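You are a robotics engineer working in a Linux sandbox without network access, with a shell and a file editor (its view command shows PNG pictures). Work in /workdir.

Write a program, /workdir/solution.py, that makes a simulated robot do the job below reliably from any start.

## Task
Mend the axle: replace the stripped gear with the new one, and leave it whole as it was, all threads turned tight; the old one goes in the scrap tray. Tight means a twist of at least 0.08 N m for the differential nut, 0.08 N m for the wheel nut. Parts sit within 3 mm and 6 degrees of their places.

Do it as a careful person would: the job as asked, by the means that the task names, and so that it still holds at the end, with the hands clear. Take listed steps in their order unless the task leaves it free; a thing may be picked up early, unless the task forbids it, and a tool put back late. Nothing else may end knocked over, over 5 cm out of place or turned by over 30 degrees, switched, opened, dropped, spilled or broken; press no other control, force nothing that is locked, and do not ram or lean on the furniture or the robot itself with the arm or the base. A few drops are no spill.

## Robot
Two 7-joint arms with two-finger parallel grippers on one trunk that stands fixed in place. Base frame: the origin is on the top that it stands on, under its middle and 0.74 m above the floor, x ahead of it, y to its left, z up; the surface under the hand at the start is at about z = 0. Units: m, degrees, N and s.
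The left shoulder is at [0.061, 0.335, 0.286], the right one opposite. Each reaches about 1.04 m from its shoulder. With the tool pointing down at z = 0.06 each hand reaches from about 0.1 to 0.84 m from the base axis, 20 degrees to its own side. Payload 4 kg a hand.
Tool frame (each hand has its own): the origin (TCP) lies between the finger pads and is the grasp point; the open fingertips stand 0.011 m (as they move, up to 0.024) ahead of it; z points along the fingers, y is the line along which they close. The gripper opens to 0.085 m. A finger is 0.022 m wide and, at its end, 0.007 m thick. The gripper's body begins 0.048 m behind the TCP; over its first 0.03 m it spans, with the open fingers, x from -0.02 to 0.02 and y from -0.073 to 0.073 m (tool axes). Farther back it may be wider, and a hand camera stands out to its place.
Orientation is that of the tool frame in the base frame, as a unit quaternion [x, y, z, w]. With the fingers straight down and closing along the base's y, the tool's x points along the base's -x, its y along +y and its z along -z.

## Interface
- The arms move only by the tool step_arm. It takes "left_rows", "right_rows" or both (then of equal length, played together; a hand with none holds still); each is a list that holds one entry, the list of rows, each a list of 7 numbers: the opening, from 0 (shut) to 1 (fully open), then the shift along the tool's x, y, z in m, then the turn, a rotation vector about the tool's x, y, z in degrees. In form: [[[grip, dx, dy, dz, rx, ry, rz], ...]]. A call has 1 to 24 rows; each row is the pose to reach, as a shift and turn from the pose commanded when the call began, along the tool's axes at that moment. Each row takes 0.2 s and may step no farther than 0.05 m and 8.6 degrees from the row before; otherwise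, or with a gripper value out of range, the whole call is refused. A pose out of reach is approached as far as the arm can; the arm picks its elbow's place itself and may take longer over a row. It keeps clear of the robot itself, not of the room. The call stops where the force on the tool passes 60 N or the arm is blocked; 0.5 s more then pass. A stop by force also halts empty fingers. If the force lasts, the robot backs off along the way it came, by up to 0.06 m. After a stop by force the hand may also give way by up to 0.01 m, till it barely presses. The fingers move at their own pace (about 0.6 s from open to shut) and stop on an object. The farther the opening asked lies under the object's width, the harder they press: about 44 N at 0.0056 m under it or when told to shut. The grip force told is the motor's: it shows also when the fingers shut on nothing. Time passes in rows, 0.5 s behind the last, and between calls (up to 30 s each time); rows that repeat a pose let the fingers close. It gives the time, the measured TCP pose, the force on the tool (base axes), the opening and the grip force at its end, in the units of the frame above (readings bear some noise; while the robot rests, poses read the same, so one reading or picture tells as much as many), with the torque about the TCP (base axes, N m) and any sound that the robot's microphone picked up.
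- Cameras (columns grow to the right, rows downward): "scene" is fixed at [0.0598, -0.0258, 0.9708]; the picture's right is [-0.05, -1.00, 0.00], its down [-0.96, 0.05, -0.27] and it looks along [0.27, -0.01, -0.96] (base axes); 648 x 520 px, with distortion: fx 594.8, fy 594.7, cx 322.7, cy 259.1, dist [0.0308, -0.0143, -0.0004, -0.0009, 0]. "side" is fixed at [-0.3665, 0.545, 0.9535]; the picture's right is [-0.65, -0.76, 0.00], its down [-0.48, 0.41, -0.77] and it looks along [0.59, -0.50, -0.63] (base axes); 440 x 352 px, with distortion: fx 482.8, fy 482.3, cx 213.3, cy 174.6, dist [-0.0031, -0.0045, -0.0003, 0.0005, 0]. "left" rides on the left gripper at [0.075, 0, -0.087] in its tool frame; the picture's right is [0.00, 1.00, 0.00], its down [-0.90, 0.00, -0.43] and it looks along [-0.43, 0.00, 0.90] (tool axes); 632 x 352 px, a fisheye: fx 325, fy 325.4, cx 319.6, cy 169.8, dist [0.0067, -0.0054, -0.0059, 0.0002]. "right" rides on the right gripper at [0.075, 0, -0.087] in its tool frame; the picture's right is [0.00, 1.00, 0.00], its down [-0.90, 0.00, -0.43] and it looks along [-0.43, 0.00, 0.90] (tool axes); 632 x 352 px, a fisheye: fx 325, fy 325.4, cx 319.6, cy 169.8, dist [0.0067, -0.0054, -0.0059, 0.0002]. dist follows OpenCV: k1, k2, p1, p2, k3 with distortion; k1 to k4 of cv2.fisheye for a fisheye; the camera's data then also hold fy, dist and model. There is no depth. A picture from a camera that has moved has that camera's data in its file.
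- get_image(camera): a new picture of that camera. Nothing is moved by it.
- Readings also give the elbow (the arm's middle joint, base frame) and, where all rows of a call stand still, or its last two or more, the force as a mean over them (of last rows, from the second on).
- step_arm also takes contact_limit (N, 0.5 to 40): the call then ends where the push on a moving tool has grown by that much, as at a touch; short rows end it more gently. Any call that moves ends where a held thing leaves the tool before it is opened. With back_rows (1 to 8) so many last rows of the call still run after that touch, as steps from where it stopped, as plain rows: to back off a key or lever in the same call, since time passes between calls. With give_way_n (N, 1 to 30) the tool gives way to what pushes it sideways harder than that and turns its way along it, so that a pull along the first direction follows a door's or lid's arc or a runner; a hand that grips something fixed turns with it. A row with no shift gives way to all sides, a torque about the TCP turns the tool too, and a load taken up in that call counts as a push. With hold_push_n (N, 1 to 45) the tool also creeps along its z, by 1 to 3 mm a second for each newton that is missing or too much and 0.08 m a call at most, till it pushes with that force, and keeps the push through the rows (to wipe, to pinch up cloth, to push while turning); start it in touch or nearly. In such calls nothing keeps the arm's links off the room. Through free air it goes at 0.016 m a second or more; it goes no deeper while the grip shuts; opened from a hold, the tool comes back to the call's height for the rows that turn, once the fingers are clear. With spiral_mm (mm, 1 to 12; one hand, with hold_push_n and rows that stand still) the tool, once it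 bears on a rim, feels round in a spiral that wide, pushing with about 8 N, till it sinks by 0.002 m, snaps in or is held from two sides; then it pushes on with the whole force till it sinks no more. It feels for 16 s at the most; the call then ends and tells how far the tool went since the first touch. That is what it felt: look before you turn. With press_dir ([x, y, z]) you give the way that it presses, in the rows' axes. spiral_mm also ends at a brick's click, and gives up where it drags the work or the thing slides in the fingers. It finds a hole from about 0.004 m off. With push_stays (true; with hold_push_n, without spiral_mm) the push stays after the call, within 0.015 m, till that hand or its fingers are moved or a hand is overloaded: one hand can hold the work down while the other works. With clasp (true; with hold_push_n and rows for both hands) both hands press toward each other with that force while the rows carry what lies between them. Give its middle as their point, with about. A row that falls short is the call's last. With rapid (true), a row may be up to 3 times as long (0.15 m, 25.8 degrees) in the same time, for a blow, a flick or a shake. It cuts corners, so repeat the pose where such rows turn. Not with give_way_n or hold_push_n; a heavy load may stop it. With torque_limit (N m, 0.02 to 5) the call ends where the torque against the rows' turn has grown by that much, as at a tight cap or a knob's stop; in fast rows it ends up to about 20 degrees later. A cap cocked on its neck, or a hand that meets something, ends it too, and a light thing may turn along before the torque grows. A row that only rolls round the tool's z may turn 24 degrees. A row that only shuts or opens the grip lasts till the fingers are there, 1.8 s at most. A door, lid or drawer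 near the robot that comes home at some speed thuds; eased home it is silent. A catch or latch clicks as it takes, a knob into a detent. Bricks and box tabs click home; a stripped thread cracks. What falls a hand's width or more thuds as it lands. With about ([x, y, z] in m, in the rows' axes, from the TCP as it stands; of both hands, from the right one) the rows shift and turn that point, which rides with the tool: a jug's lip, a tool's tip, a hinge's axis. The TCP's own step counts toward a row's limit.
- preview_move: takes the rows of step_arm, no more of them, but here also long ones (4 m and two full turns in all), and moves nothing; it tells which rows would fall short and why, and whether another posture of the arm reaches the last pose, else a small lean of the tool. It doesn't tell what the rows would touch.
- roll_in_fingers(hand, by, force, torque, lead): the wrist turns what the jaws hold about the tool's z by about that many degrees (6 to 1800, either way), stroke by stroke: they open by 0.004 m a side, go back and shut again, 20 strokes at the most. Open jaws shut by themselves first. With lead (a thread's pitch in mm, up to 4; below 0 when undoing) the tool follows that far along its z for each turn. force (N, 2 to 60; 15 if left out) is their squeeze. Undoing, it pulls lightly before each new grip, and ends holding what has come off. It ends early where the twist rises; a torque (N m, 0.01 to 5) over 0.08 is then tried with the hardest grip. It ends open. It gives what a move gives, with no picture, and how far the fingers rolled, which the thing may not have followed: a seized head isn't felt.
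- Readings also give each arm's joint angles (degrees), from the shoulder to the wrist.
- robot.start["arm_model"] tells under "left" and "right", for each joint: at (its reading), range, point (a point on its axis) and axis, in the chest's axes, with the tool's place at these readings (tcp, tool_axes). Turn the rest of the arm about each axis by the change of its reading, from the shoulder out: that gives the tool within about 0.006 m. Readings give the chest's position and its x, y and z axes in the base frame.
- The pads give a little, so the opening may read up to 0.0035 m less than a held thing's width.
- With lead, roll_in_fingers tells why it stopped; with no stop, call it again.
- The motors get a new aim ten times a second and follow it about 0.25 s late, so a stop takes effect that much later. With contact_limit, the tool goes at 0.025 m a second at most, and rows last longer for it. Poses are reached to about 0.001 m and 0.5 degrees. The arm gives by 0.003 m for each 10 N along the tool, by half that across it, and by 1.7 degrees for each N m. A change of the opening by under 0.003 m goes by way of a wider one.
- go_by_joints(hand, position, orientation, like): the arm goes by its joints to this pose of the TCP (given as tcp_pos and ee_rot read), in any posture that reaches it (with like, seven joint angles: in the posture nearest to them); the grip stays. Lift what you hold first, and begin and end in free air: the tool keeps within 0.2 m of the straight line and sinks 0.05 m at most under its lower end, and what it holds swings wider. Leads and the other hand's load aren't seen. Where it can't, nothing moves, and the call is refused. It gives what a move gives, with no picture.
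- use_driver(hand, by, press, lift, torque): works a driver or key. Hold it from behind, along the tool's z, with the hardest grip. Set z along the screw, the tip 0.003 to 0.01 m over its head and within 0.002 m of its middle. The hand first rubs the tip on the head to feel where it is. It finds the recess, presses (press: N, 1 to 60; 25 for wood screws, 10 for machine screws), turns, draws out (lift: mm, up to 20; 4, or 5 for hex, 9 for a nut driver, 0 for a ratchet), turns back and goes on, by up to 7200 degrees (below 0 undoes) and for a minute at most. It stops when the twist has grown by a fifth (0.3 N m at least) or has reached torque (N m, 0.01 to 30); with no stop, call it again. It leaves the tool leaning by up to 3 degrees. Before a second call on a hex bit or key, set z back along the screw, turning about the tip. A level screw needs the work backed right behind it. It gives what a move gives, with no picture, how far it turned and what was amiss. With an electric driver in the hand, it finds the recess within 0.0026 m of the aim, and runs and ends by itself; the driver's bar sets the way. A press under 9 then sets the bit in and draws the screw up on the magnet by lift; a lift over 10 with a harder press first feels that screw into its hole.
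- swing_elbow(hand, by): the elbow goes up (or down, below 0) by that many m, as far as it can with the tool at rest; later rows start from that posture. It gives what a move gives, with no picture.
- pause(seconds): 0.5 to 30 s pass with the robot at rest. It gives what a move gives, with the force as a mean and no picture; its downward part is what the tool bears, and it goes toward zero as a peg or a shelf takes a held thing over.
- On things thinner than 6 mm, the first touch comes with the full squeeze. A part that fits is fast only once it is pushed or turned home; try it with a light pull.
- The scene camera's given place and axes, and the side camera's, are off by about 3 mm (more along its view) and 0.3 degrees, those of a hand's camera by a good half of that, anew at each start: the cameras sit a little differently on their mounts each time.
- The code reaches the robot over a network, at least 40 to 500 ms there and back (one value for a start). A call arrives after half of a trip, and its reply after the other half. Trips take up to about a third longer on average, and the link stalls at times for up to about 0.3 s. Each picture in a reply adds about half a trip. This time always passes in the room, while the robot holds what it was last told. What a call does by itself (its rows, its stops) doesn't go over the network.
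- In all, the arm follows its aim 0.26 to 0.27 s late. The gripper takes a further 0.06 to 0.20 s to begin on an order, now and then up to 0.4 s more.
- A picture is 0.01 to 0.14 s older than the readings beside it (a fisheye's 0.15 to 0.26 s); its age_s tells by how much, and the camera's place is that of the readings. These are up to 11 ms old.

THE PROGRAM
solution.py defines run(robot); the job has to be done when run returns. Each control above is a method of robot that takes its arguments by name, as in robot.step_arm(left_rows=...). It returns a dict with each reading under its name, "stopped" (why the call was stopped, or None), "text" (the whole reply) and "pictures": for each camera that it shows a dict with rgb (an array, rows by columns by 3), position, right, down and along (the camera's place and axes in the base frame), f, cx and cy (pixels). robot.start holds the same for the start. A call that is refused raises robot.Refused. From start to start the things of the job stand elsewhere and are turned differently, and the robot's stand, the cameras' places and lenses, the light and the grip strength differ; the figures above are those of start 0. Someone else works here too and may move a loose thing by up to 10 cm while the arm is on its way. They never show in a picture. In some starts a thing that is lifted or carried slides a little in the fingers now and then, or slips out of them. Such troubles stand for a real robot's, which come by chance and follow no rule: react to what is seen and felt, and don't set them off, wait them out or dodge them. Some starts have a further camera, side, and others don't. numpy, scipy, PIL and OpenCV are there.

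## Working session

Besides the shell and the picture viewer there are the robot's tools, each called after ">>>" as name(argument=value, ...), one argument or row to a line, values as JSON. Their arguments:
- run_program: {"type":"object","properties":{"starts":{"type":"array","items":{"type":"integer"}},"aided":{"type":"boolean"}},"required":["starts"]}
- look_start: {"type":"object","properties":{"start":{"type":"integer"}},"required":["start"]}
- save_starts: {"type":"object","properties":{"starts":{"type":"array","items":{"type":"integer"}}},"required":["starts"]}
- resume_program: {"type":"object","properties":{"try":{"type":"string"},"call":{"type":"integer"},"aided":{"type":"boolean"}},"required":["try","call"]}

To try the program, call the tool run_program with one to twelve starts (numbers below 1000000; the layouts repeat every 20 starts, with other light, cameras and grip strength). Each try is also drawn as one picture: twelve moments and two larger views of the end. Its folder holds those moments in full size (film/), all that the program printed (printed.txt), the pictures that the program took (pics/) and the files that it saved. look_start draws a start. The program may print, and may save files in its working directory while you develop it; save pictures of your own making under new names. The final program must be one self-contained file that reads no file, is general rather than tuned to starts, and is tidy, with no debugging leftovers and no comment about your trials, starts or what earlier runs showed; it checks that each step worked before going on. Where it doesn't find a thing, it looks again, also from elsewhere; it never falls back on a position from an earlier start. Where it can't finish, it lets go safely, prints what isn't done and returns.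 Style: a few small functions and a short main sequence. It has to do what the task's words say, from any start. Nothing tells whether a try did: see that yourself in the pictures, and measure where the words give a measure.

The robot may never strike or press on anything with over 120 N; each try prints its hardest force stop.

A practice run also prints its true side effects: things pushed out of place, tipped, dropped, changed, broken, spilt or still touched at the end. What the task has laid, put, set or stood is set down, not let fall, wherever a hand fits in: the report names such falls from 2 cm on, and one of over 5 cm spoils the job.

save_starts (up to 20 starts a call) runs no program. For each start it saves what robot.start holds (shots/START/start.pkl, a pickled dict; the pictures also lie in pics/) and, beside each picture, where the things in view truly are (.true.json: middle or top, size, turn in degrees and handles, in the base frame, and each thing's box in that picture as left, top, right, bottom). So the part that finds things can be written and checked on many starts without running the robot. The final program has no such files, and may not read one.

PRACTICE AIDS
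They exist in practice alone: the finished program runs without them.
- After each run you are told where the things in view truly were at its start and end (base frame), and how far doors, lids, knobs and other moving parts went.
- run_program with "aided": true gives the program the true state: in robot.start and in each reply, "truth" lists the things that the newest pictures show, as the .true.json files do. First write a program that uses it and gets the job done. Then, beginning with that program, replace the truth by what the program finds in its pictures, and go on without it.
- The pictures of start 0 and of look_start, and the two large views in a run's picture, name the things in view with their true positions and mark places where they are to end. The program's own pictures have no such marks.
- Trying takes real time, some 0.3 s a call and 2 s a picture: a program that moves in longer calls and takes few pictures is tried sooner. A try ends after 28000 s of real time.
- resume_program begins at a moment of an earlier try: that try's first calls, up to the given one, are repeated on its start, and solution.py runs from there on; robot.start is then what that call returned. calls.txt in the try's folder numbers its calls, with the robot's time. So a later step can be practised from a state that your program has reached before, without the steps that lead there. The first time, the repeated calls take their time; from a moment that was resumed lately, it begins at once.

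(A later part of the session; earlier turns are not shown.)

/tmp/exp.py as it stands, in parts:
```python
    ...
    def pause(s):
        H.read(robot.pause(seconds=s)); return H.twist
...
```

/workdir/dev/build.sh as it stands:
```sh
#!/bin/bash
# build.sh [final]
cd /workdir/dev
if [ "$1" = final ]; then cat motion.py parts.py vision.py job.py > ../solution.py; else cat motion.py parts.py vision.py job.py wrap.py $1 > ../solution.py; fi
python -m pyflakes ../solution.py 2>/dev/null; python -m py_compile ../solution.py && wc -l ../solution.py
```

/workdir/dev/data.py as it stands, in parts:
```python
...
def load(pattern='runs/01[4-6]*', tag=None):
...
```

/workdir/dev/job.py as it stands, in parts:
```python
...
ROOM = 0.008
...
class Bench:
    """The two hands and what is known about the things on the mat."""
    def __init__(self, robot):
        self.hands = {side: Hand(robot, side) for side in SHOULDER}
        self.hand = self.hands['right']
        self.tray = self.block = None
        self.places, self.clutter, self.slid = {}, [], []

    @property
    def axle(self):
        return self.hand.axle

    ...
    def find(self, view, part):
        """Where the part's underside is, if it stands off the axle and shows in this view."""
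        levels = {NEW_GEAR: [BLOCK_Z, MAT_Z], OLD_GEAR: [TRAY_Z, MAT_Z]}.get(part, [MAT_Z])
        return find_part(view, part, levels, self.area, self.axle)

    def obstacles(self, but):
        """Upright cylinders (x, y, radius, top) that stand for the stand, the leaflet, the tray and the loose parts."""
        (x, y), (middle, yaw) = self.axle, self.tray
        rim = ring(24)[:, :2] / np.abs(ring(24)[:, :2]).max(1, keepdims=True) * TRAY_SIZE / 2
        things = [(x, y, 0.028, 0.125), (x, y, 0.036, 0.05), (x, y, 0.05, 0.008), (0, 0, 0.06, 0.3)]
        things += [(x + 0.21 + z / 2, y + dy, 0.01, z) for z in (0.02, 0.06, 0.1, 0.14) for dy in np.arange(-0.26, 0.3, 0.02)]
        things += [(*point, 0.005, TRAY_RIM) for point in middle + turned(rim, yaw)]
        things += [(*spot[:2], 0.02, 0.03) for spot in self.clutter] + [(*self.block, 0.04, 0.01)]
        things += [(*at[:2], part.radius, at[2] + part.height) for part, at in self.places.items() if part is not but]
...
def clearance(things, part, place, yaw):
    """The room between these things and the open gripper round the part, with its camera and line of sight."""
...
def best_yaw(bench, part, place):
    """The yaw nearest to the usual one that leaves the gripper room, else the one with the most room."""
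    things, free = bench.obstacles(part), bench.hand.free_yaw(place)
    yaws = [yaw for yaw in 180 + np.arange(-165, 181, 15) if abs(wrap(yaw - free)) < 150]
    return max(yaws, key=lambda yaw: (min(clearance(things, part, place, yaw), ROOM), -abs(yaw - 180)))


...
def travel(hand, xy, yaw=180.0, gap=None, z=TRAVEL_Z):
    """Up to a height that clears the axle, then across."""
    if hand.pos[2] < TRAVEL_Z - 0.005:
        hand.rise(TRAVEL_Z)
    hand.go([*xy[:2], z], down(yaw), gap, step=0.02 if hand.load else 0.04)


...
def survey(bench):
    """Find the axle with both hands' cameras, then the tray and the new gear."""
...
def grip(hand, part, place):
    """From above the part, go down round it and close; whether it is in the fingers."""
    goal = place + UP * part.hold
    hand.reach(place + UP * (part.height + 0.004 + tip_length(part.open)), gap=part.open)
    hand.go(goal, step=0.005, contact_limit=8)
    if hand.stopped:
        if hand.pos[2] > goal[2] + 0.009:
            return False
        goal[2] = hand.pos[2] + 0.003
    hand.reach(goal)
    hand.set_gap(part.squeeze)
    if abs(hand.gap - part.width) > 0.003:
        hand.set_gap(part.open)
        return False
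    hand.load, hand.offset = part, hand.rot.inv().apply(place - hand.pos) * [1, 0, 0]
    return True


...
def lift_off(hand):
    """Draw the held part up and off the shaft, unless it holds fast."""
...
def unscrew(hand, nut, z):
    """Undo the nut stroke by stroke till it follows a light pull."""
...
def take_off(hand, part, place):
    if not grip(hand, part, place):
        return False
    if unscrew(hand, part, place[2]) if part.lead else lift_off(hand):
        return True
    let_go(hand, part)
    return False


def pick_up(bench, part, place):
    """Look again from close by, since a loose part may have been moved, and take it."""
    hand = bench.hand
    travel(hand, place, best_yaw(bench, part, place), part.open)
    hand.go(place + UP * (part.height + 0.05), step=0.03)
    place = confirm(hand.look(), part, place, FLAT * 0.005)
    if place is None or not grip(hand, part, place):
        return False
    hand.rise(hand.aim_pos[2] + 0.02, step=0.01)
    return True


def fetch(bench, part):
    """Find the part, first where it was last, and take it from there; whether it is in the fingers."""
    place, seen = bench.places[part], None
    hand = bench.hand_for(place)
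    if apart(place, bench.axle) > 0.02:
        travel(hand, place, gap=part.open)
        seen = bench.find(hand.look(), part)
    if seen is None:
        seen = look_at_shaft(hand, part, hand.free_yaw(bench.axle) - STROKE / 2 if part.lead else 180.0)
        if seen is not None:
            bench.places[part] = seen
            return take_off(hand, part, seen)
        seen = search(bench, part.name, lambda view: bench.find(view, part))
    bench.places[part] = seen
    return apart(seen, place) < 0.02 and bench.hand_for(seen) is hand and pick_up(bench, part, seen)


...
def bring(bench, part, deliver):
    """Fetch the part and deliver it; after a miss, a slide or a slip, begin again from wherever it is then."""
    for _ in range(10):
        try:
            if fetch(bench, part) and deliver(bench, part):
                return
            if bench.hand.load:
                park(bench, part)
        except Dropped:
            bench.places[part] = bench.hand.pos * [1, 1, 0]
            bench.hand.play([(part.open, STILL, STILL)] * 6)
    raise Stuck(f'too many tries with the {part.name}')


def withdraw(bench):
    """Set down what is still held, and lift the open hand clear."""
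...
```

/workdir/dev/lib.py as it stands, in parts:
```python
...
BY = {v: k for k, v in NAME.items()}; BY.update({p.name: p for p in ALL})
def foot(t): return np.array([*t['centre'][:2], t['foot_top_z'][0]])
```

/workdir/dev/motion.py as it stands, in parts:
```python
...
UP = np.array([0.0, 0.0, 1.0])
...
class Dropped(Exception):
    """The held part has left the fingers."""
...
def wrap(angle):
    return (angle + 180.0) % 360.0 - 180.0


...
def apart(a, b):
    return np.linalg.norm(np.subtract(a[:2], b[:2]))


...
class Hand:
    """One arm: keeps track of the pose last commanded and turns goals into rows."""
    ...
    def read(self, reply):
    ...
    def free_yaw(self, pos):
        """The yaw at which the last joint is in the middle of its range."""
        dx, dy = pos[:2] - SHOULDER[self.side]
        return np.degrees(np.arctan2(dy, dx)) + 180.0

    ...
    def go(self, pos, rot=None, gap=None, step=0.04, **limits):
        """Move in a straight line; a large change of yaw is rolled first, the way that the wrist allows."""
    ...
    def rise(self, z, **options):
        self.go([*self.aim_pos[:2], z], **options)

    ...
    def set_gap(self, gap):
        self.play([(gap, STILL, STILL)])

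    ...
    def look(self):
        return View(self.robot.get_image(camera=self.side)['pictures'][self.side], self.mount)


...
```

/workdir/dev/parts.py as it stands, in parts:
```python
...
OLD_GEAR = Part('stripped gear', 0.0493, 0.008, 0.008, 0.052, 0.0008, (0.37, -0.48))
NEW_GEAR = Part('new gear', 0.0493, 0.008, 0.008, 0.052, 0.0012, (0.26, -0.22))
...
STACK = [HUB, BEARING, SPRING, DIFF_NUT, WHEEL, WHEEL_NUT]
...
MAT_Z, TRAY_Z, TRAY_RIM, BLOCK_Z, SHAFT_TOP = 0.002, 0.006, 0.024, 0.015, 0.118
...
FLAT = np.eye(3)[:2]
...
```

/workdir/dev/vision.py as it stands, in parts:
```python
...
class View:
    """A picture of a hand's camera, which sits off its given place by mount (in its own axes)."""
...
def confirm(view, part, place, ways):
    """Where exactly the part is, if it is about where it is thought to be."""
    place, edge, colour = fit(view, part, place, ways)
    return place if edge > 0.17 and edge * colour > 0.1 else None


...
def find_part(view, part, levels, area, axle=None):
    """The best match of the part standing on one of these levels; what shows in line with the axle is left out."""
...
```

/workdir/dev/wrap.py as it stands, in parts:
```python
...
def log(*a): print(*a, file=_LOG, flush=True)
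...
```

```bash
cd /workdir/dev; python - <<'EOF'
import re
s = open('job.py').read()

s = s.replace('''        return find_part(view, part, levels, self.area, self.axle)

''', '''        return find_part(view, part, levels, self.area, self.axle)

    def refresh(self, view):
        """Note the new place of any loose part that has been moved and shows in this view."""
        for part, place in self.places.items():
            if part is not self.hand.load and apart(place, self.axle) > 0.02 and confirm(view, part, place, FLAT * 0.003) is None:
                seen = self.find(view, part)
                self.places[part] = place if seen is None else seen

''')

s = s.replace('''    """From above the part, go down round it and close; whether it is in the fingers."""''',
 '''    """From above the part, go down round it and close; whether it is in the fingers, well or askew."""''')
s = s.replace('''    if abs(hand.gap - part.width) > 0.003:
        hand.set_gap(part.open)''', '''    if hand.gap < part.width - 0.003:
        hand.set_gap(part.open)''')
s = s.replace('''    if not grip(hand, part, place):
        return False
    if unscrew(hand, part, place[2]) if part.lead else lift_off(hand):
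        return True
''', '''    if not grip(hand, part, place):
        return False
    if hand.gap < part.width + 0.003 and (unscrew(hand, part, place[2]) if part.lead else lift_off(hand)):
        return True
''')
s = s.replace('''    """Look again from close by, since a loose part may have been moved, and take it."""
    hand = bench.hand
    travel(hand, place, best_yaw(bench, part, place), part.open)
    hand.go(place + UP * (part.height + 0.05), step=0.03)
    place = confirm(hand.look(), part, place, FLAT * 0.005)
    if place is None or not grip(hand, part, place):
        return False
    hand.rise(hand.aim_pos[2] + 0.02, step=0.01)
    return True
''', '''    """Look again from close by, since a loose part may have been moved, and take it; whether it is held squarely."""
    hand, yaw = bench.hand, best_yaw(bench, part, place)
    travel(hand, place, yaw, part.open)
    hand.go(place + UP * (part.height + 0.05), step=0.03, contact_limit=8)
    place = None if hand.stopped else confirm(hand.look(), part, place, FLAT * 0.005)
    if place is None or not grip(hand, part, place):
        bench.missed.append((part, yaw))
        return False
    hand.rise(hand.aim_pos[2] + 0.02, step=0.01)
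    return hand.gap < part.width + 0.003
''')
s = s.replace('''    hand.go(place + UP * (part.height + 0.05), step=0.03, contact_limit=8)
    place = None if hand.stopped else confirm(hand.look(), part, place, FLAT * 0.005)
''', '''    hand.go(place + UP * (part.height + 0.05), step=0.03)
    place = confirm(hand.look(), part, place, FLAT * 0.005)
''')
s = s.replace('''        travel(hand, place, gap=part.open)
        seen = bench.find(hand.look(), part)
''', '''        travel(hand, place, gap=part.open)
        view = hand.look()
        bench.refresh(view)
        seen = bench.find(view, part)
''')
s = s.replace('''        self.places, self.clutter, self.slid = {}, [], []
''', '''        self.places, self.clutter, self.slid, self.missed = {}, [], [], []
''')
s = s.replace('''    """The yaw nearest to the usual one that leaves the gripper room, else the one with the most room."""
    things, free = bench.obstacles(part), bench.hand.free_yaw(place)
    yaws = [yaw for yaw in 180 + np.arange(-165, 181, 15) if abs(wrap(yaw - free)) < 150]
    return max(yaws, key=lambda yaw: (min(clearance(things, part, place, yaw), ROOM), -abs(yaw - 180)))
''', '''    """The yaw nearest to the usual one that leaves the gripper room, else the most room; unlike those that missed."""
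    things, free = bench.obstacles(part), bench.hand.free_yaw(place)
    missed = np.array([yaw for what, yaw in bench.missed if what is part])

    def merit(yaw):
        room = min(clearance(things, part, place, yaw), ROOM)
        return room - 0.002 * np.sum(np.abs(wrap(2 * (missed - yaw))) < 70), -abs(yaw - 180)
    return max((yaw for yaw in 180 + np.arange(-165, 181, 15) if abs(wrap(yaw - free)) < 150), key=merit)
''')
s = s.replace("    for _ in range(10):\n        try:", "    for _ in range(16):\n        try:")
open('job.py', 'w').write(s)
EOF
cat > x_drop.py <<'EOF'

import random as _rnd
_rng = _rnd.Random()
_D = {'load': None, 'due': None, 'z': 0, 'n': {}}
_play = Hand.play
P_DROP = 0.4
def _dplay(self, rows, **limits):
    now = self.robot.last['clock']
    if self.load is not _D['load']:
        _D.update(load=self.load, due=None, z=self.pos[2], armed=bool(self.load))
    if self.load and _D['armed'] and self.aim_rot.apply(rows[-1][1])[2] > 0.012:
        _D['armed'] = False
        if _rng.random() < P_DROP and _D['n'].get(self.load, 0) < 2:
            _D['due'] = now + _rng.uniform(1.0, 8.5)
    if self.load and _D['due'] and 'hold_push_n' not in limits:
        k = int(max(0, (_D['due'] - now - 0.4) / 0.2))
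        if k < len(rows):
            _D['due'] = None; _D['n'][self.load] = _D['n'].get(self.load, 0) + 1
            part, gap = self.load, rows[-1][0]
            rows = list(rows)
            rows = (rows + rows[-1:] * 4)[:max(len(rows), min(24, k + 5))]
            rows = [(part.width + 0.004 if j >= k else g, s, t) for j, (g, s, t) in enumerate(rows)]
            at = self.aim_pos + self.aim_rot.apply(rows[k][1])
            log('   ## DROP', part.name, 'near', np.round((at - [*self.axle, part.hold]) * 1e3))
            _play(self, rows, **limits)
            self.load = None
            self.robot.pause(seconds=1.5)
            self.robot._r.get_image(camera='scene'); self.robot.n += 1
            for t in self.robot._r.get_image(camera=self.side)['truth'] + self.robot._r.get_image(camera='scene')['truth']:
                if t['name'].endswith(part.name) and 'centre' in t:
                    log('   ## LANDED', part.name, np.round((np.array(t['centre']) - [*self.axle, 0]) * 1e3), 'tilt', t['tilt'], t['foot_top_z']); break
            else: log('   ## LANDED', part.name, 'unseen')
            self.robot.n += 2
            raise Dropped()
    return _play(self, rows, **limits)
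Hand.play = _dplay

def _run(robot):
    _rng.seed(str(robot.start['pictures']['scene']['position']))
    steps = [(part, park) for part in reversed(STACK)] + [(OLD_GEAR, scrap)] + [(part, put_on) for part in [NEW_GEAR] + STACK]
    bench = Bench(robot)
    survey(bench)
    for part, deliver in steps:
        try:
            bring(bench, part, deliver)
        except (Stuck, robot.Refused) as trouble:
            print('STUCK', deliver.__name__, part.name, trouble); log('   ## STUCK', trouble)
            if deliver is put_on: break
    withdraw(bench)
EOF
sed -i "s/            self.robot._r.get_image(camera='scene'); self.robot.n += 1\n//" x_drop.py
python - <<'EOF'
s=open('/workdir/dev/x_drop.py').read()
s=s.replace("            self.robot._r.get_image(camera='scene'); self.robot.n += 1\n","")
open('/workdir/dev/x_drop.py','w').write(s)
EOF
./build.sh x_drop.py; cat lib.py data.py; cat t19.py
```

```text
944 ../solution.py
from data import *
exec(open('/workdir/dev/motion.py').read() + open('/workdir/dev/parts.py').read() + open('/workdir/dev/vision.py').read())
np.set_printoptions(suppress=True, precision=2, linewidth=200)
TRUE = {HUB: 'differential hub', SPRING: 'differential spring', WHEEL: 'foam wheel'}
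ALL = [OLD_GEAR, NEW_GEAR] + STACK
NAME = {p: TRUE.get(p, p.name) for p in ALL}
BY = {v: k for k, v in NAME.items()}; BY.update({p.name: p for p in ALL})
def foot(t): return np.array([*t['centre'][:2], t['foot_top_z'][0]])
import glob, pickle, numpy as np, cv2, os
def load(pattern='runs/01[4-6]*', tag=None):
    for d in sorted(glob.glob('/workdir/' + pattern)):
        idx = d + '/index.pkl'
        if not os.path.exists(idx):
            pickle.dump([(f, pickle.load(open(f, 'rb'))['tag']) for f in sorted(glob.glob(d + '/p[0-9]*.pkl'))], open(idx, 'wb'))
        for f, t in pickle.load(open(idx, 'rb')):
            if tag is None or (tag(t) if callable(tag) else t.startswith(tag)):
                p = pickle.load(open(f, 'rb')); p['file'] = f; p['run'] = os.path.basename(d); p['id'] = p['run'].split('start')[1] + ':' + os.path.basename(f)[1:-4]
                yield p
def true(p, name):
    return next((t for t in p['truth'] or [] if t['name'] == name and 'centre' in t), None)
def sheet(ims, cols, out='/tmp/m.png', labels=None):
    ims = [np.ascontiguousarray(i) for i in ims]
    if labels:
        for i, l in zip(ims, labels): cv2.putText(i, str(l), (2, 11), 0, 0.4, (255, 255, 0), 1)
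    h = max(i.shape[0] for i in ims); w = max(i.shape[1] for i in ims)
    ims = [cv2.copyMakeBorder(i, 0, h - i.shape[0], 0, w - i.shape[1], 0) for i in ims]
    while len(ims) % cols: ims.append(np.zeros_like(ims[0]))
    cv2.imwrite(out, np.vstack([np.hstack(ims[i:i + cols]) for i in range(0, len(ims), cols)])[:, :, ::-1])
import re,glob,sys,numpy as np
np.set_printoptions(suppress=True, precision=2, linewidth=200)
res={}
for f in sorted(glob.glob('/workdir/'+sys.argv[1]+'/log.txt')):
    s=f.split('start')[1].split('/')[0]; who=None; best=None
    L=open(f).read().split('\n')
    def flush():
        if best: res.setdefault((best[0],best[1]),[]).append((best[2],best[3],best[4]))
    for l in L:
        if ' PIC ' in l:
            flush(); best=None; n,_,who=l.split()[:3]
            if int(n)>600: break
        m=re.match(r'\s+fit (.*?) \[(.*?)\] by .* edge ([\d.]+) colour ([\d.]+)',l)
        if m:
            z=float(m.group(2).split()[2]); e,c=float(m.group(3)),float(m.group(4))
            if best is None or e*c>best[2]*best[3]: best=(m.group(1),who.replace('/look','')+('^' if z>30 else ''),e,c,f'{s}:{n}')
    flush()
for k in sorted(res):
    a=np.array([r[:2] for r in res[k]]); i=(a[:,0]*a[:,1]).argmin()
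    print(f'{k[0]:17s}{k[1]:22s}{len(a):3d} edge',np.percentile(a[:,0],[0,10,50]),'col',np.percentile(a[:,1],[0,10,50]),'prod',round((a[:,0]*a[:,1]).min(),2),res[k][i][2])
```

```bash
cd /workdir/dev; cat > t21.py <<'EOF'
from lib import *
import sys, time
exec(open('/workdir/dev/job.py').read())
from multiprocessing import Pool
def one(pat):
    out = []; known = {}
    for p in load(pat):
        for t in p['truth'] or []:
            if t['name'] in BY and 'centre' in t: known[BY[t['name']]] = foot(t)
        if p['who'] != 'fetch/look': continue
        v = View(p['pic'], p['mount']); axle = p['axle']; area = axle[:, None] + [[-0.16, 0.23], [-0.38, 0.32]]
        for part, at in known.items():
            if apart(at, axle) < 0.02: continue
            t0 = time.process_time()
            c = confirm(v, part, at, FLAT * 0.003)
            levels = {NEW_GEAR: [BLOCK_Z, MAT_Z], OLD_GEAR: [TRAY_Z, MAT_Z]}.get(part, [MAT_Z])
            f = find_part(v, part, levels, area, axle)
            out.append((part.name, p['id'], c is not None, None if f is None else apart(f, at), time.process_time() - t0, None if f is None else f - [*axle, 0], apart(at, p['r'][p['cam'] + '_tcp_pos'])))
    return out
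pats = [d[len('/workdir/'):] for d in glob.glob('/workdir/' + sys.argv[1])]
res = sum(Pool(4).map(one, pats), [])
for n in sorted({r[0] for r in res}):
    R = [r for r in res if r[0] == n]
    near = [r for r in R if r[6] < 0.09]
    print(n, len(R), 'confirmed', sum(r[2] for r in R), 'found', sum(r[3] is not None and r[3] < 0.006 for r in R), 'near', len(near), sum(r[3] is not None and r[3] < 0.006 for r in near), 'false', [(r[1], r[2], np.round(r[5] * 1e3)) for r in R if r[3] is not None and r[3] >= 0.006], 'ms', round(np.mean([r[4] for r in R]) * 1e3))
EOF
nproc; python t21.py 'runs/026*'
```

```text
2
differential nut 66 confirmed 63 found 63 near 32 32 false [] ms 108
hub 28 confirmed 23 found 21 near 19 17 false [] ms 130
new gear 14 confirmed 13 found 12 near 12 12 false [] ms 271
spring 54 confirmed 47 found 44 near 31 30 false [] ms 104
stripped gear 88 confirmed 82 found 40 near 0 0 false [('16:247', True, array([  37., -148.,    2.])), ('16:336', True, array([  37., -145.,    2.]))] ms 393
thrust bearing 42 confirmed 32 found 31 near 23 22 false [] ms 205
wheel 78 confirmed 76 found 66 near 23 23 false [] ms 100
wheel nut 90 confirmed 90 found 88 near 48 48 false [] ms 113
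```

>>> run_program(
  starts=[40,41,42,43,44,45,46,47,48,49,50,51],
  aided=true,
)

```text
start 40: the program ran to its end; ended at 1006 s after 532 calls; force stops 0; side effects: none; picture: runs/030_start40/film.png
truly, at the start (base frame, m): new gear middle [0.298, 0.155, 0.019], turned -90.0 degrees; foam wheel middle [0.283, -0.01, 0.086], turned -90.0 degrees; wheel nut middle [0.283, -0.01, 0.115], turned -90.0 degrees; stripped gear middle [0.283, -0.01, 0.056], turned -90.0 degrees; scrap tray top [0.268, -0.173, 0.006], turned 103.0 degrees; leaflet middle [0.588, -0.041, 0.133], turned -89.0 degrees; scrap tray middle [0.268, -0.173, 0.013], turned -77.0 degrees; small bearing carrier middle [0.31, 0.38, 0.008], turned -90.0 degrees; drive cup middle [0.383, 0.42, 0.015], turned -90.0 degrees
truly, at the end (base frame, m): new gear middle [0.283, -0.01, 0.056], turned -94.0 degrees; differential hub middle [0.283, -0.01, 0.068], turned -89.0 degrees; thrust bearing middle [0.283, -0.01, 0.079], turned -102.0 degrees; differential spring middle [0.283, -0.01, 0.088], turned -65.0 degrees; foam wheel middle [0.372, 0.054, 0.024], turned -90.0 degrees; differential nut middle [0.375, -0.067, 0.012], turned 89.0 degrees; wheel nut middle [0.372, -0.011, 0.008], turned -169.0 degrees; stripped gear middle [0.267, -0.174, 0.01], turned -78.0 degrees; scrap tray top [0.268, -0.173, 0.006], turned 103.0 degrees; leaflet middle [0.588, -0.041, 0.133], turned -89.0 degrees; small bearing carrier middle [0.31, 0.38, 0.008], turned -90.0 degrees; scrap tray middle [0.268, -0.173, 0.013], turned -77.0 degrees; upper gear case middle [0.228, 0.409, 0.013], turned -90.0 degrees; drive cup middle [0.383, 0.42, 0.015], turned -90.0 degrees; small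 bearing carrier middle [0.31, 0.435, 0.008], turned -90.0 degrees
STUCK put_on differential nut the differential nut is nowhere to be seen

start 41: the program ran to its end; ended at 814 s after 495 calls; force stops 1, the hardest at 60 N; side effects: none; picture: runs/030_start41/film.png
truly, at the start (base frame, m): new gear middle [0.248, 0.155, 0.019], turned -90.0 degrees; foam wheel middle [0.233, -0.01, 0.086], turned -90.0 degrees; wheel nut middle [0.233, -0.01, 0.115], turned -90.0 degrees; stripped gear middle [0.233, -0.01, 0.056], turned -90.0 degrees; scrap tray top [0.34, -0.116, 0.006], turned 128.0 degrees; scrap tray middle [0.34, -0.116, 0.013], turned -52.0 degrees; leaflet middle [0.539, 0.021, 0.133], turned -92.0 degrees
truly, at the end (base frame, m): new gear middle [0.329, 0.179, 0.006], turned 82.0 degrees; foam wheel middle [0.233, -0.01, 0.086], turned -107.0 degrees; wheel nut middle [0.322, 0.005, 0.008], turned -131.0 degrees; stripped gear middle [0.233, -0.01, 0.056], turned -90.0 degrees; scrap tray top [0.34, -0.116, 0.006], turned 128.0 degrees; leaflet middle [0.539, 0.021, 0.133], turned -92.0 degrees; small bearing carrier middle [0.26, 0.38, 0.008], turned -90.0 degrees; drive cup middle [0.333, 0.42, 0.015], turned -90.0 degrees; small bearing carrier middle [0.26, 0.435, 0.008], turned -90.0 degrees; upper gear case middle [0.178, 0.409, 0.013], turned -90.0 degrees; scrap tray middle [0.34, -0.116, 0.013], turned -52.0 degrees; belt pulley middle [0.333, 0.485, 0.009], turned -90.0 degrees; large bearing carrier middle [0.268, 0.49, 0.008], turned -90.0 degrees
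STUCK park wheel the wheel is nowhere to be seen
STUCK park differential nut the differential nut is nowhere to be seen
STUCK park spring the spring is nowhere to be seen
STUCK park thrust bearing the thrust bearing is nowhere to be seen
STUCK park hub the hub is nowhere to be seen
STUCK scrap stripped gear the left hand did not get to [ 0.233 -0.01   0.081]
STUCK put_on new gear too many tries with the new gear

start 42: the program ran to its end; ended at 956 s after 471 calls; force stops 0; side effects: none; picture: runs/030_start42/film.png
truly, at the start (base frame, m): new gear middle [0.298, 0.155, 0.019], turned -90.0 degrees; foam wheel middle [0.283, -0.01, 0.086], turned -90.0 degrees; wheel nut middle [0.283, -0.01, 0.115], turned -90.0 degrees; stripped gear middle [0.283, -0.01, 0.056], turned -90.0 degrees; scrap tray top [0.321, -0.194, 0.006], turned 61.0 degrees; leaflet middle [0.596, -0.005, 0.133], turned -89.0 degrees; scrap tray middle [0.321, -0.194, 0.013], turned -119.0 degrees; small bearing carrier middle [0.31, 0.38, 0.008], turned -90.0 degrees; drive cup middle [0.383, 0.42, 0.015], turned -90.0 degrees; small bearing carrier middle [0.31, 0.435, 0.008], turned -90.0 degrees; upper gear case middle [0.228, 0.409, 0.013], turned -90.0 degrees; belt pulley middle [0.383, 0.485, 0.009], turned -90.0 degrees; large bearing carrier middle [0.318, 0.49, 0.008], turned -90.0 degrees
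truly, at the end (base frame, m): new gear middle [0.283, -0.01, 0.056], turned -90.0 degrees; differential hub middle [0.283, -0.01, 0.068], turned -92.0 degrees; thrust bearing middle [0.283, -0.01, 0.079], turned -76.0 degrees; differential spring middle [0.284, -0.009, 0.088], turned -90.0 degrees; foam wheel middle [0.428, 0.095, 0.029], turned -155.0 degrees; differential nut middle [0.283, -0.01, 0.098], turned -48.0 degrees; wheel nut middle [0.373, -0.011, 0.008], turned 138.0 degrees; stripped gear middle [0.321, -0.195, 0.01], turned -118.0 degrees; scrap tray top [0.321, -0.194, 0.006], turned 61.0 degrees; leaflet middle [0.596, -0.005, 0.133], turned -89.0 degrees; small bearing carrier middle [0.31, 0.38, 0.008], turned -90.0 degrees; scrap tray middle [0.321, -0.194, 0.013], turned -119.0 degrees; upper gear case middle [0.228, 0.409, 0.013], turned -90.0 degrees; drive cup middle [0.383, 0.42, 0.015], turned -90.0 degrees; small bearing carrier middle [0.31, 0.435, 0.008], turned -90.0 degrees
STUCK park wheel the wheel is nowhere to be seen
STUCK put_on wheel the wheel is nowhere to be seen

start 43: the program ran to its end; ended at 1044 s after 540 calls; force stops 0; side effects: none; picture: runs/030_start43/film.png
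truly, at the start (base frame, m): new gear middle [0.148, 0.205, 0.019], turned -90.0 degrees; foam wheel middle [0.133, 0.04, 0.086], turned -90.0 degrees; wheel nut middle [0.133, 0.04, 0.115], turned -90.0 degrees; stripped gear middle [0.133, 0.04, 0.056], turned -90.0 degrees; scrap tray top [0.167, -0.138, 0.006], turned 59.0 degrees; leaflet middle [0.433, 0.013, 0.133], turned -91.0 degrees; drive cup middle [0.233, 0.47, 0.015], turned -90.0 degrees; leaflet middle [0.439, 0.66, 0.133], turned -90.0 degrees; belt pulley middle [0.233, 0.535, 0.009], turned -90.0 degrees; small bearing carrier middle [0.16, 0.43, 0.008], turned -90.0 degrees; scrap tray middle [0.167, -0.138, 0.013], turned -121.0 degrees
truly, at the end (base frame, m): new gear middle [0.133, 0.04, 0.056], turned -100.0 degrees; foam wheel middle [0.133, 0.04, 0.086], turned -90.0 degrees; wheel nut middle [0.133, 0.04, 0.115], turned -62.0 degrees; stripped gear middle [0.168, -0.138, 0.01], turned -121.0 degrees; scrap tray top [0.167, -0.138, 0.006], turned 59.0 degrees; scrap tray middle [0.167, -0.138, 0.013], turned -121.0 degrees; leaflet middle [0.433, 0.013, 0.133], turned -91.0 degrees

start 44: the program ran to its end; ended at 883 s after 501 calls; force stops 0; side effects: axle spring on the floor; picture: runs/030_start44/film.png
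truly, at the start (base frame, m): new gear middle [0.298, 0.205, 0.019], turned -90.0 degrees; foam wheel middle [0.283, 0.04, 0.086], turned -90.0 degrees; wheel nut middle [0.283, 0.04, 0.115], turned -90.0 degrees; stripped gear middle [0.283, 0.04, 0.056], turned -90.0 degrees; scrap tray top [0.256, -0.088, 0.006], turned 76.0 degrees; leaflet middle [0.581, 0.093, 0.133], turned -90.0 degrees; drive cup middle [0.383, 0.47, 0.015], turned -90.0 degrees; small bearing carrier middle [0.31, 0.43, 0.008], turned -90.0 degrees; scrap tray middle [0.256, -0.088, 0.013], turned -104.0 degrees; belt pulley middle [0.383, 0.535, 0.009], turned -90.0 degrees; small bearing carrier middle [0.31, 0.485, 0.008], turned -90.0 degrees; large bearing carrier middle [0.318, 0.54, 0.008], turned -90.0 degrees; upper gear case middle [0.228, 0.459, 0.013], turned -90.0 degrees; leaflet middle [0.589, 0.66, 0.133], turned -90.0 degrees
truly, at the end (base frame, m): new gear middle [0.283, 0.04, 0.056], turned -91.0 degrees; differential hub middle [0.283, 0.04, 0.068], turned -74.0 degrees; thrust bearing middle [0.283, 0.04, 0.079], turned -95.0 degrees; foam wheel middle [0.374, -0.026, 0.024], turned 102.0 degrees; differential nut middle [0.375, 0.089, 0.007], turned -162.0 degrees; wheel nut middle [0.372, 0.04, 0.008], turned -170.0 degrees; stripped gear middle [0.254, -0.088, 0.01], turned -103.0 degrees; scrap tray top [0.256, -0.088, 0.006], turned 76.0 degrees; leaflet middle [0.581, 0.093, 0.133], turned -90.0 degrees; scrap tray middle [0.256, -0.088, 0.013], turned -104.0 degrees; small bearing carrier middle [0.31, 0.43, 0.008], turned -90.0 degrees; upper gear case middle [0.228, 0.459, 0.013], turned -90.0 degrees; drive cup middle [0.383, 0.47, 0.015], turned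 -90.0 degrees; small bearing carrier middle [0.31, 0.485, 0.008], turned -90.0 degrees
STUCK put_on spring the spring is nowhere to be seen

start 45: the program ran to its end; ended at 855 s after 444 calls; force stops 0; side effects: none; picture: runs/030_start45/film.png
truly, at the start (base frame, m): new gear middle [0.298, 0.205, 0.019], turned -90.0 degrees; foam wheel middle [0.283, 0.04, 0.086], turned -90.0 degrees; wheel nut middle [0.283, 0.04, 0.115], turned -90.0 degrees; stripped gear middle [0.283, 0.04, 0.056], turned -90.0 degrees; scrap tray top [0.262, -0.096, 0.006], turned 80.0 degrees; leaflet middle [0.592, 0.067, 0.133], turned -89.0 degrees; scrap tray middle [0.262, -0.096, 0.013], turned -100.0 degrees; small bearing carrier middle [0.31, 0.43, 0.008], turned -90.0 degrees
truly, at the end (base frame, m): new gear middle [0.283, 0.04, 0.056], turned -90.0 degrees; foam wheel middle [0.283, 0.04, 0.086], turned -90.0 degrees; wheel nut middle [0.283, 0.04, 0.115], turned -67.0 degrees; stripped gear middle [0.263, -0.096, 0.01], turned -99.0 degrees; scrap tray top [0.262, -0.096, 0.006], turned 80.0 degrees; scrap tray middle [0.262, -0.096, 0.013], turned -100.0 degrees; leaflet middle [0.592, 0.067, 0.133], turned -89.0 degrees

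start 46: the program ran to its end; ended at 952 s after 473 calls; force stops 0; side effects: axle worn was dropped, not set down; picture: runs/030_start46/film.png
truly, at the start (base frame, m): new gear middle [0.248, 0.205, 0.019], turned -90.0 degrees; foam wheel middle [0.233, 0.04, 0.086], turned -90.0 degrees; wheel nut middle [0.233, 0.04, 0.115], turned -90.0 degrees; stripped gear middle [0.233, 0.04, 0.056], turned -90.0 degrees; scrap tray top [0.225, -0.096, 0.006], turned 94.0 degrees; leaflet middle [0.541, 0.03, 0.133], turned -88.0 degrees; scrap tray middle [0.225, -0.096, 0.013], turned -86.0 degrees; small bearing carrier middle [0.26, 0.43, 0.008], turned -90.0 degrees
truly, at the end (base frame, m): new gear middle [0.233, 0.04, 0.056], turned -85.0 degrees; differential hub middle [0.233, 0.04, 0.068], turned -92.0 degrees; differential spring middle [0.323, 0.147, 0.008], turned -92.0 degrees; foam wheel middle [0.336, -0.033, 0.024], turned -99.0 degrees; wheel nut middle [0.325, 0.04, 0.008], turned -170.0 degrees; stripped gear middle [0.422, -0.076, 0.006], turned -58.0 degrees; scrap tray top [0.33, 0.072, 0.018], turned 56.0 degrees; scrap tray middle [0.33, 0.072, 0.025], turned -124.0 degrees; leaflet middle [0.541, 0.03, 0.133], turned -88.0 degrees; small bearing carrier middle [0.26, 0.43, 0.008], turned -90.0 degrees; upper gear case middle [0.178, 0.459, 0.013], turned -90.0 degrees; drive cup middle [0.333, 0.47, 0.015], turned -90.0 degrees; small bearing carrier middle [0.26, 0.485, 0.008], turned -90.0 degrees
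STUCK scrap stripped gear there is no free place for the stripped gear
STUCK put_on thrust bearing the thrust bearing is nowhere to be seen

start 47: the program ran to its end; ended at 1212 s after 692 calls; force stops 0; side effects: none; picture: runs/030_start47/film.png
truly, at the start (base frame, m): new gear middle [0.248, 0.205, 0.019], turned -90.0 degrees; foam wheel middle [0.233, 0.04, 0.086], turned -90.0 degrees; wheel nut middle [0.233, 0.04, 0.115], turned -90.0 degrees; stripped gear middle [0.233, 0.04, 0.056], turned -90.0 degrees; scrap tray top [0.227, -0.165, 0.006], turned 108.0 degrees; leaflet middle [0.538, 0.072, 0.133], turned -90.0 degrees; scrap tray middle [0.227, -0.165, 0.013], turned -72.0 degrees; small bearing carrier middle [0.26, 0.43, 0.008], turned -90.0 degrees
truly, at the end (base frame, m): new gear middle [0.233, 0.04, 0.056], turned -93.0 degrees; foam wheel middle [0.233, 0.04, 0.086], turned -90.0 degrees; wheel nut middle [0.233, 0.04, 0.115], turned -35.0 degrees; stripped gear middle [0.228, -0.164, 0.01], turned -72.0 degrees; scrap tray top [0.227, -0.165, 0.006], turned 108.0 degrees; scrap tray middle [0.227, -0.165, 0.013], turned -72.0 degrees; leaflet middle [0.538, 0.072, 0.133], turned -90.0 degrees

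start 48: the program ran to its end; ended at 926 s after 561 calls; force stops 0; side effects: axle spring on the floor; picture: runs/030_start48/film.png
truly, at the start (base frame, m): new gear middle [0.298, 0.155, 0.019], turned -90.0 degrees; foam wheel middle [0.283, -0.01, 0.086], turned -90.0 degrees; wheel nut middle [0.283, -0.01, 0.115], turned -90.0 degrees; stripped gear middle [0.283, -0.01, 0.056], turned -90.0 degrees; scrap tray top [0.37, -0.134, 0.006], turned 79.0 degrees; scrap tray middle [0.37, -0.134, 0.013], turned -101.0 degrees; leaflet middle [0.601, -0.026, 0.133], turned -89.0 degrees; small bearing carrier middle [0.31, 0.38, 0.008], turned -90.0 degrees; drive cup middle [0.383, 0.42, 0.015], turned -90.0 degrees; small bearing carrier middle [0.31, 0.435, 0.008], turned -90.0 degrees
truly, at the end (base frame, m): new gear middle [0.283, -0.01, 0.056], turned -91.0 degrees; differential hub middle [0.283, -0.01, 0.068], turned -90.0 degrees; thrust bearing middle [0.283, -0.01, 0.079], turned -90.0 degrees; foam wheel middle [0.372, 0.055, 0.024], turned -134.0 degrees; differential nut middle [0.408, -0.024, 0.007], turned 97.0 degrees; wheel nut middle [0.372, -0.01, 0.008], turned 98.0 degrees; stripped gear middle [0.37, -0.134, 0.01], turned -100.0 degrees; scrap tray top [0.37, -0.134, 0.006], turned 79.0 degrees; scrap tray middle [0.37, -0.134, 0.013], turned -101.0 degrees; leaflet middle [0.601, -0.026, 0.133], turned -89.0 degrees; small bearing carrier middle [0.31, 0.38, 0.008], turned -90.0 degrees; upper gear case middle [0.228, 0.409, 0.013], turned -90.0 degrees; drive cup middle [0.383, 0.42, 0.015], turned -90.0 degrees; small bearing carrier middle [0.31, 0.435, 0.008], turned -90.0 degrees
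STUCK put_on spring the spring is nowhere to be seen

start 49: the program ran to its end; ended at 1406 s after 944 calls; force stops 0; side effects: none; picture: runs/030_start49/film.png
truly, at the start (base frame, m): new gear middle [0.348, 0.205, 0.019], turned -90.0 degrees; foam wheel middle [0.333, 0.04, 0.086], turned -90.0 degrees; wheel nut middle [0.333, 0.04, 0.115], turned -90.0 degrees; stripped gear middle [0.333, 0.04, 0.056], turned -90.0 degrees; scrap tray top [0.419, -0.063, 0.006], turned 73.0 degrees; scrap tray middle [0.419, -0.063, 0.013], turned -107.0 degrees; leaflet middle [0.639, 0.068, 0.133], turned -93.0 degrees
truly, at the end (base frame, m): 
STUCK park hub too many tries with the hub
STUCK put_on hub too many tries with the hub

start 50: the program ran to its end; ended at 924 s after 453 calls; force stops 0; side effects: none; picture: runs/030_start50/film.png
truly, at the start (base frame, m): new gear middle [0.298, 0.155, 0.019], turned -90.0 degrees; foam wheel middle [0.283, -0.01, 0.086], turned -90.0 degrees; wheel nut middle [0.283, -0.01, 0.115], turned -90.0 degrees; stripped gear middle [0.283, -0.01, 0.056], turned -90.0 degrees; scrap tray top [0.405, -0.161, 0.006], turned 97.0 degrees; leaflet middle [0.6, -0.025, 0.133], turned -90.0 degrees; scrap tray middle [0.405, -0.161, 0.013], turned -83.0 degrees; small bearing carrier middle [0.31, 0.38, 0.008], turned -90.0 degrees; drive cup middle [0.383, 0.42, 0.015], turned -90.0 degrees
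truly, at the end (base frame, m): new gear middle [0.283, -0.01, 0.056], turned -81.0 degrees; foam wheel middle [0.283, -0.01, 0.086], turned -91.0 degrees; wheel nut middle [0.283, -0.01, 0.115], turned -68.0 degrees; stripped gear middle [0.404, -0.162, 0.01], turned -82.0 degrees; scrap tray top [0.405, -0.161, 0.006], turned 97.0 degrees; scrap tray middle [0.405, -0.161, 0.013], turned -83.0 degrees; leaflet middle [0.6, -0.025, 0.133], turned -90.0 degrees

start 51: the program ran to its end; ended at 1108 s after 637 calls; force stops 0; side effects: none; picture: runs/030_start51/film.png
truly, at the start (base frame, m): new gear middle [0.298, 0.155, 0.019], turned -90.0 degrees; foam wheel middle [0.283, -0.01, 0.086], turned -90.0 degrees; wheel nut middle [0.283, -0.01, 0.115], turned -90.0 degrees; stripped gear middle [0.283, -0.01, 0.056], turned -90.0 degrees; scrap tray top [0.293, -0.194, 0.006], turned 65.0 degrees; scrap tray middle [0.293, -0.194, 0.013], turned -115.0 degrees; leaflet middle [0.592, -0.034, 0.133], turned -92.0 degrees; small bearing carrier middle [0.31, 0.38, 0.008], turned -90.0 degrees; drive cup middle [0.383, 0.42, 0.015], turned -90.0 degrees
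truly, at the end (base frame, m): new gear middle [0.283, -0.01, 0.056], turned -91.0 degrees; foam wheel middle [0.283, -0.01, 0.086], turned -89.0 degrees; wheel nut middle [0.283, -0.01, 0.115], turned -64.0 degrees; stripped gear middle [0.294, -0.193, 0.01], turned -108.0 degrees; scrap tray top [0.293, -0.194, 0.006], turned 65.0 degrees; scrap tray middle [0.293, -0.194, 0.013], turned -115.0 degrees; leaflet middle [0.592, -0.034, 0.133], turned -92.0 degrees
```

```bash
cd /workdir; for d in runs/030_*; do echo "=== $d"; grep -E '##' $d/log.txt | sed -E 's/ +/ /g' | tr '\n' ' ' | sed 's/## DROP/\n DROP/g; s/## LANDED [a-z ]*/->/g; s/## STUCK/\n STUCK/g' | cut -c1-160; echo; done
```

```text
=== runs/030_start40
 
 DROP spring near [ 51. -60. 141.]  ->[ 51. -60. 8.] tilt 0 [0.002, 0.013]  
 DROP new gear near [ 14. 164. 72.]  ->[ 15. 165. 19.] tilt 0 [0.015, 0.023]  
 DROP new gear near [ 15. 165. 72.]  ->[ 15. 165. 19.] tilt 0 [0.015, 0.023]  
 DROP thrust bearing near [ -1. 0. 121.]  ->[-0. 0. 79.] tilt 0 [0.076, 0.082]  
 DROP thrust bearing near [ 1. -0. 124.]  ->[-0. 0. 79.] tilt 0 [0.076, 0.082]  
 DROP spring near [ 0. -0. 124.]  ->[-0. 0. 88.] tilt 0 [0.082, 0.093]  
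 DROP differential nut near [ 76. -46. 142.]  ->[ 83. -53. 12.] tilt 90 [-0.001, 0.025]  
 STUCK the differential nut is nowhere to be seen 

=== runs/030_start41
 
 DROP wheel nut near [ 18. 3. 142.]  ->[55. 20. 8.] tilt 0 [0.002, 0.014]  
 DROP wheel near [ 12. 11. 134.]  ->[ 12. 6. 117.] tilt 38 [0.078, 0.157]  
 STUCK the wheel is nowhere to be seen  
 STUCK the differential nut is nowhere to be seen  
 STUCK the spring is nowhere to be seen  
 STUCK the thrust bearing is nowhere to be seen  
 STUCK the hub is nowhere to be seen  
 STUCK the left hand did not get to [ 0.233 -0.01 0.081]  
 STUCK too many tries with the new gear 

=== runs/030_start42
 
 DROP wheel nut near [ 90. 0. 117.]  ->[100. 31. 8.] tilt 180 [0.002, 0.014]  
 DROP wheel near [ 45. 33. 134.]  ->[145. 105. 29.] tilt 90 [-0.006, 0.064]  
 STUCK the wheel is nowhere to be seen  
 DROP differential nut near [ 75. -46. 142.]  ->[ 65. -42. 7.] tilt 0 [0.002, 0.011]  
 DROP differential nut near [ 65. -42. 62.]  ->[ 67. -43. 7.] tilt 0 [0.002, 0.011]  
 DROP thrust bearing near [ 1. 0. 124.]  ->[ 0. -0. 79.] tilt 0 [0.076, 0.082]  
 STUCK the wheel is nowhere to be seen 

=== runs/030_start43
 
 DROP wheel near [ 0. 0. 99.]  ->[ 2. -1. 98.] tilt 0 [0.076, 0.12]  
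 DROP wheel near [89. 65. 18.]  ->[88. 66. 24.] tilt 0 [0.002, 0.046]  
 DROP spring near [ 18. -2. 141.]  ->[44. -6. 11.] tilt 147 [0.0, 0.021]  
 DROP hub near [ 94. -84. 138.]  ->[ 91. -85. 10.] tilt 0 [0.002, 0.018]  
 DROP thrust bearing near [ -1. -0. 121.]  ->[ 0. 0. 79.] tilt 0 [0.076, 0.082]  
 DROP thrust bearing near [ -0. -0. 118.]  ->[ 0. 0. 79.] tilt 0 [0.076, 0.082] 

=== runs/030_start44
 
 DROP wheel nut near [90. 0. 20.]  ->[91. -1. 8.] tilt 0 [0.002, 0.014]  
 DROP wheel near [ -0. 0. 118.]  ->[ 1. -2. 98.] tilt 1 [0.076, 0.121]  
 DROP wheel near [ 90. -65. 106.]  ->[ 98. -131. 24.] tilt 180 [0.002, 0.046]  
 DROP spring near [ 90. 100. 44.]  ->[91. 99. 8.] tilt 0 [0.002, 0.013]  
 DROP hub near [ 61. 100. 138.]  ->[ 64. 106. 10.] tilt 0 [0.002, 0.018]  
 DROP spring near [ 13. 14. 142.]  ->[46. 21. 10.] tilt 90 [0.0, 0.019]  
 STUCK the spring is nowhere to be seen 

=== runs/030_start45
 
 DROP wheel nut near [ 18. -0. 141.]  ->[46. 1. 11.] tilt 21 [0.001, 0.021]  
 DROP spring near [ 89. -106. 62.]  ->[ 88. -103. 8.] tilt 0 [0.002, 0.013] 

=== runs/030_start46
 
 DROP wheel near [ 90. -65. 105.]  ->[ 89. -64. 24.] tilt 0 [0.002, 0.046]  
 DROP differential nut near [ -1. 0. 142.]  ->[ -0. -0. 106.] tilt 0 [0.101, 0.11]  
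 DROP differential nut near [ 15. 9. 142.]  ->[55. 40. 7.] tilt 0 [0.002, 0.011]  
 DROP thrust bearing near [125. 15. 118.]  ->[126. 9. 5.] tilt 0 [0.002, 0.008]  
 DROP stripped gear near [ -2. -19. 146.]  ->[-54. -40. 10.] tilt 9 [0.002, 0.017]  
 DROP stripped gear near [ -23. -103. 146.]  ->[ -20. -110. 10.] tilt 180 [0.006, 0.014]  
 STUCK there is no free place for the stripped gear  
 DROP new gear near [ 15. 166. 72.]  ->[ 15. 165. 19.] tilt 0 [0.015, 0.023]  
 STUCK the thrust bearing is nowhere to be seen 

=== runs/030_start47
 
 DROP differential nut near [ 15. -9. 142.]  ->[ 98. -110. 7.] tilt 180 [0.002, 0.011]  
 DROP spring near [ 1. -0. 104.]  ->[-1. -0. 88.] tilt 0 [0.082, 0.093]  
 DROP new gear near [ 1. -0. 124.]  ->[ 0. -0. 56.] tilt 0 [0.052, 0.06]  
 DROP new gear near [ 0. 0. 114.]  ->[ 0. -0. 56.] tilt 0 [0.052, 0.06]  
 DROP hub near [113. -72. 139.]  ->[130. -84. 10.] tilt 0 [0.002, 0.018]  
 DROP hub near [114. -74. 138.]  ->[131. -85. 10.] tilt 0 [0.002, 0.018]  
 DROP thrust bearing near [ -0. 0. 121.]  ->[ 0. -0. 79.] tilt 0 [0.076, 0.082]  
 DROP thrust bearing near [ 0. -0. 142.]  ->[ 0. -0. 79.] tilt 0 [0.076, 0.082]  
 DROP differential nut near [ 89. -55. 141.]  ->[100. -58. 7.] tilt 0 [0.002, 0.011]  
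 DROP wheel nut near [ 73. -1. 141.]  ->[84. 1. 8.] tilt 0 [0.002, 0.014]  
 DROP wheel nut near [86. 57. 62.]  ->[85. 59. 8.] tilt 0 [0.002, 0.014] 

=== runs/030_start48
 
 DROP wheel near [ 90. 65. 134.]  ->[83. 61. 24.] tilt 0 [0.002, 0.046]  
 DROP wheel near [90. 65. 12.]  ->[89. 67. 24.] tilt 0 [0.002, 0.046]  
 DROP spring near [ 10. 17. 142.]  ->[-60. 77. 10.] tilt 90 [-0.001, 0.021]  
 DROP spring near [ 9. 114. 142.]  ->[ 14. 116. 10.] tilt 90 [-0.001, 0.02]  
 STUCK the spring is nowhere to be seen 

=== runs/030_start49
 
 DROP wheel nut near [90. 5. 19.]  ->[93. 6. 8.] tilt 0 [0.002, 0.014]  
 DROP wheel nut near [90. 5. 20.]  ->[92. 6. 8.] tilt 0 [0.002, 0.014]  
 DROP differential nut near [135. -6. 117.]  ->[134. -6. 7.] tilt 0 [0.002, 0.011]  
 DROP hub near [108. 116. 138.]  ->[127. 208. 10.] tilt 180 [0.002, 0.018]  
 DROP hub near [120. 205. 138.]  ->[122. 212. 147.] tilt 179 [0.139, 0.155]  
 STUCK too many tries with the hub  
 STUCK too many tries with the hub 

=== runs/030_start50
 
 DROP thrust bearing near [ 90. 160. 69.]  ->[ 88. 162. 5.] tilt 0 [0.002, 0.008]  
 DROP wheel near [ 0. -0. 124.]  ->[-0. -1. 86.] tilt 0 [0.064, 0.108] 

=== runs/030_start51
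 
 DROP thrust bearing near [132. -17. 142.]  ->[133. -23. 5.] tilt 0 [0.002, 0.008]  
 DROP thrust bearing near [115. -21. 142.]  ->[119. -21. 5.] tilt 0 [0.002, 0.008]  
 DROP spring near [ 0. -0. 124.]  ->[-1. 1. 88.] tilt 0 [0.082, 0.093]  
 DROP differential nut near [ 90. -55. 140.]  ->[ 88. -63. 7.] tilt 0 [0.002, 0.011]  
 DROP differential nut near [ 15. -9. 142.]  ->[ 63. -43. 7.] tilt 0 [0.002, 0.011]  
 DROP wheel nut near [ 91. -0. 141.]  ->[90. -1. 8.] tilt 0 [0.002, 0.014] 
```

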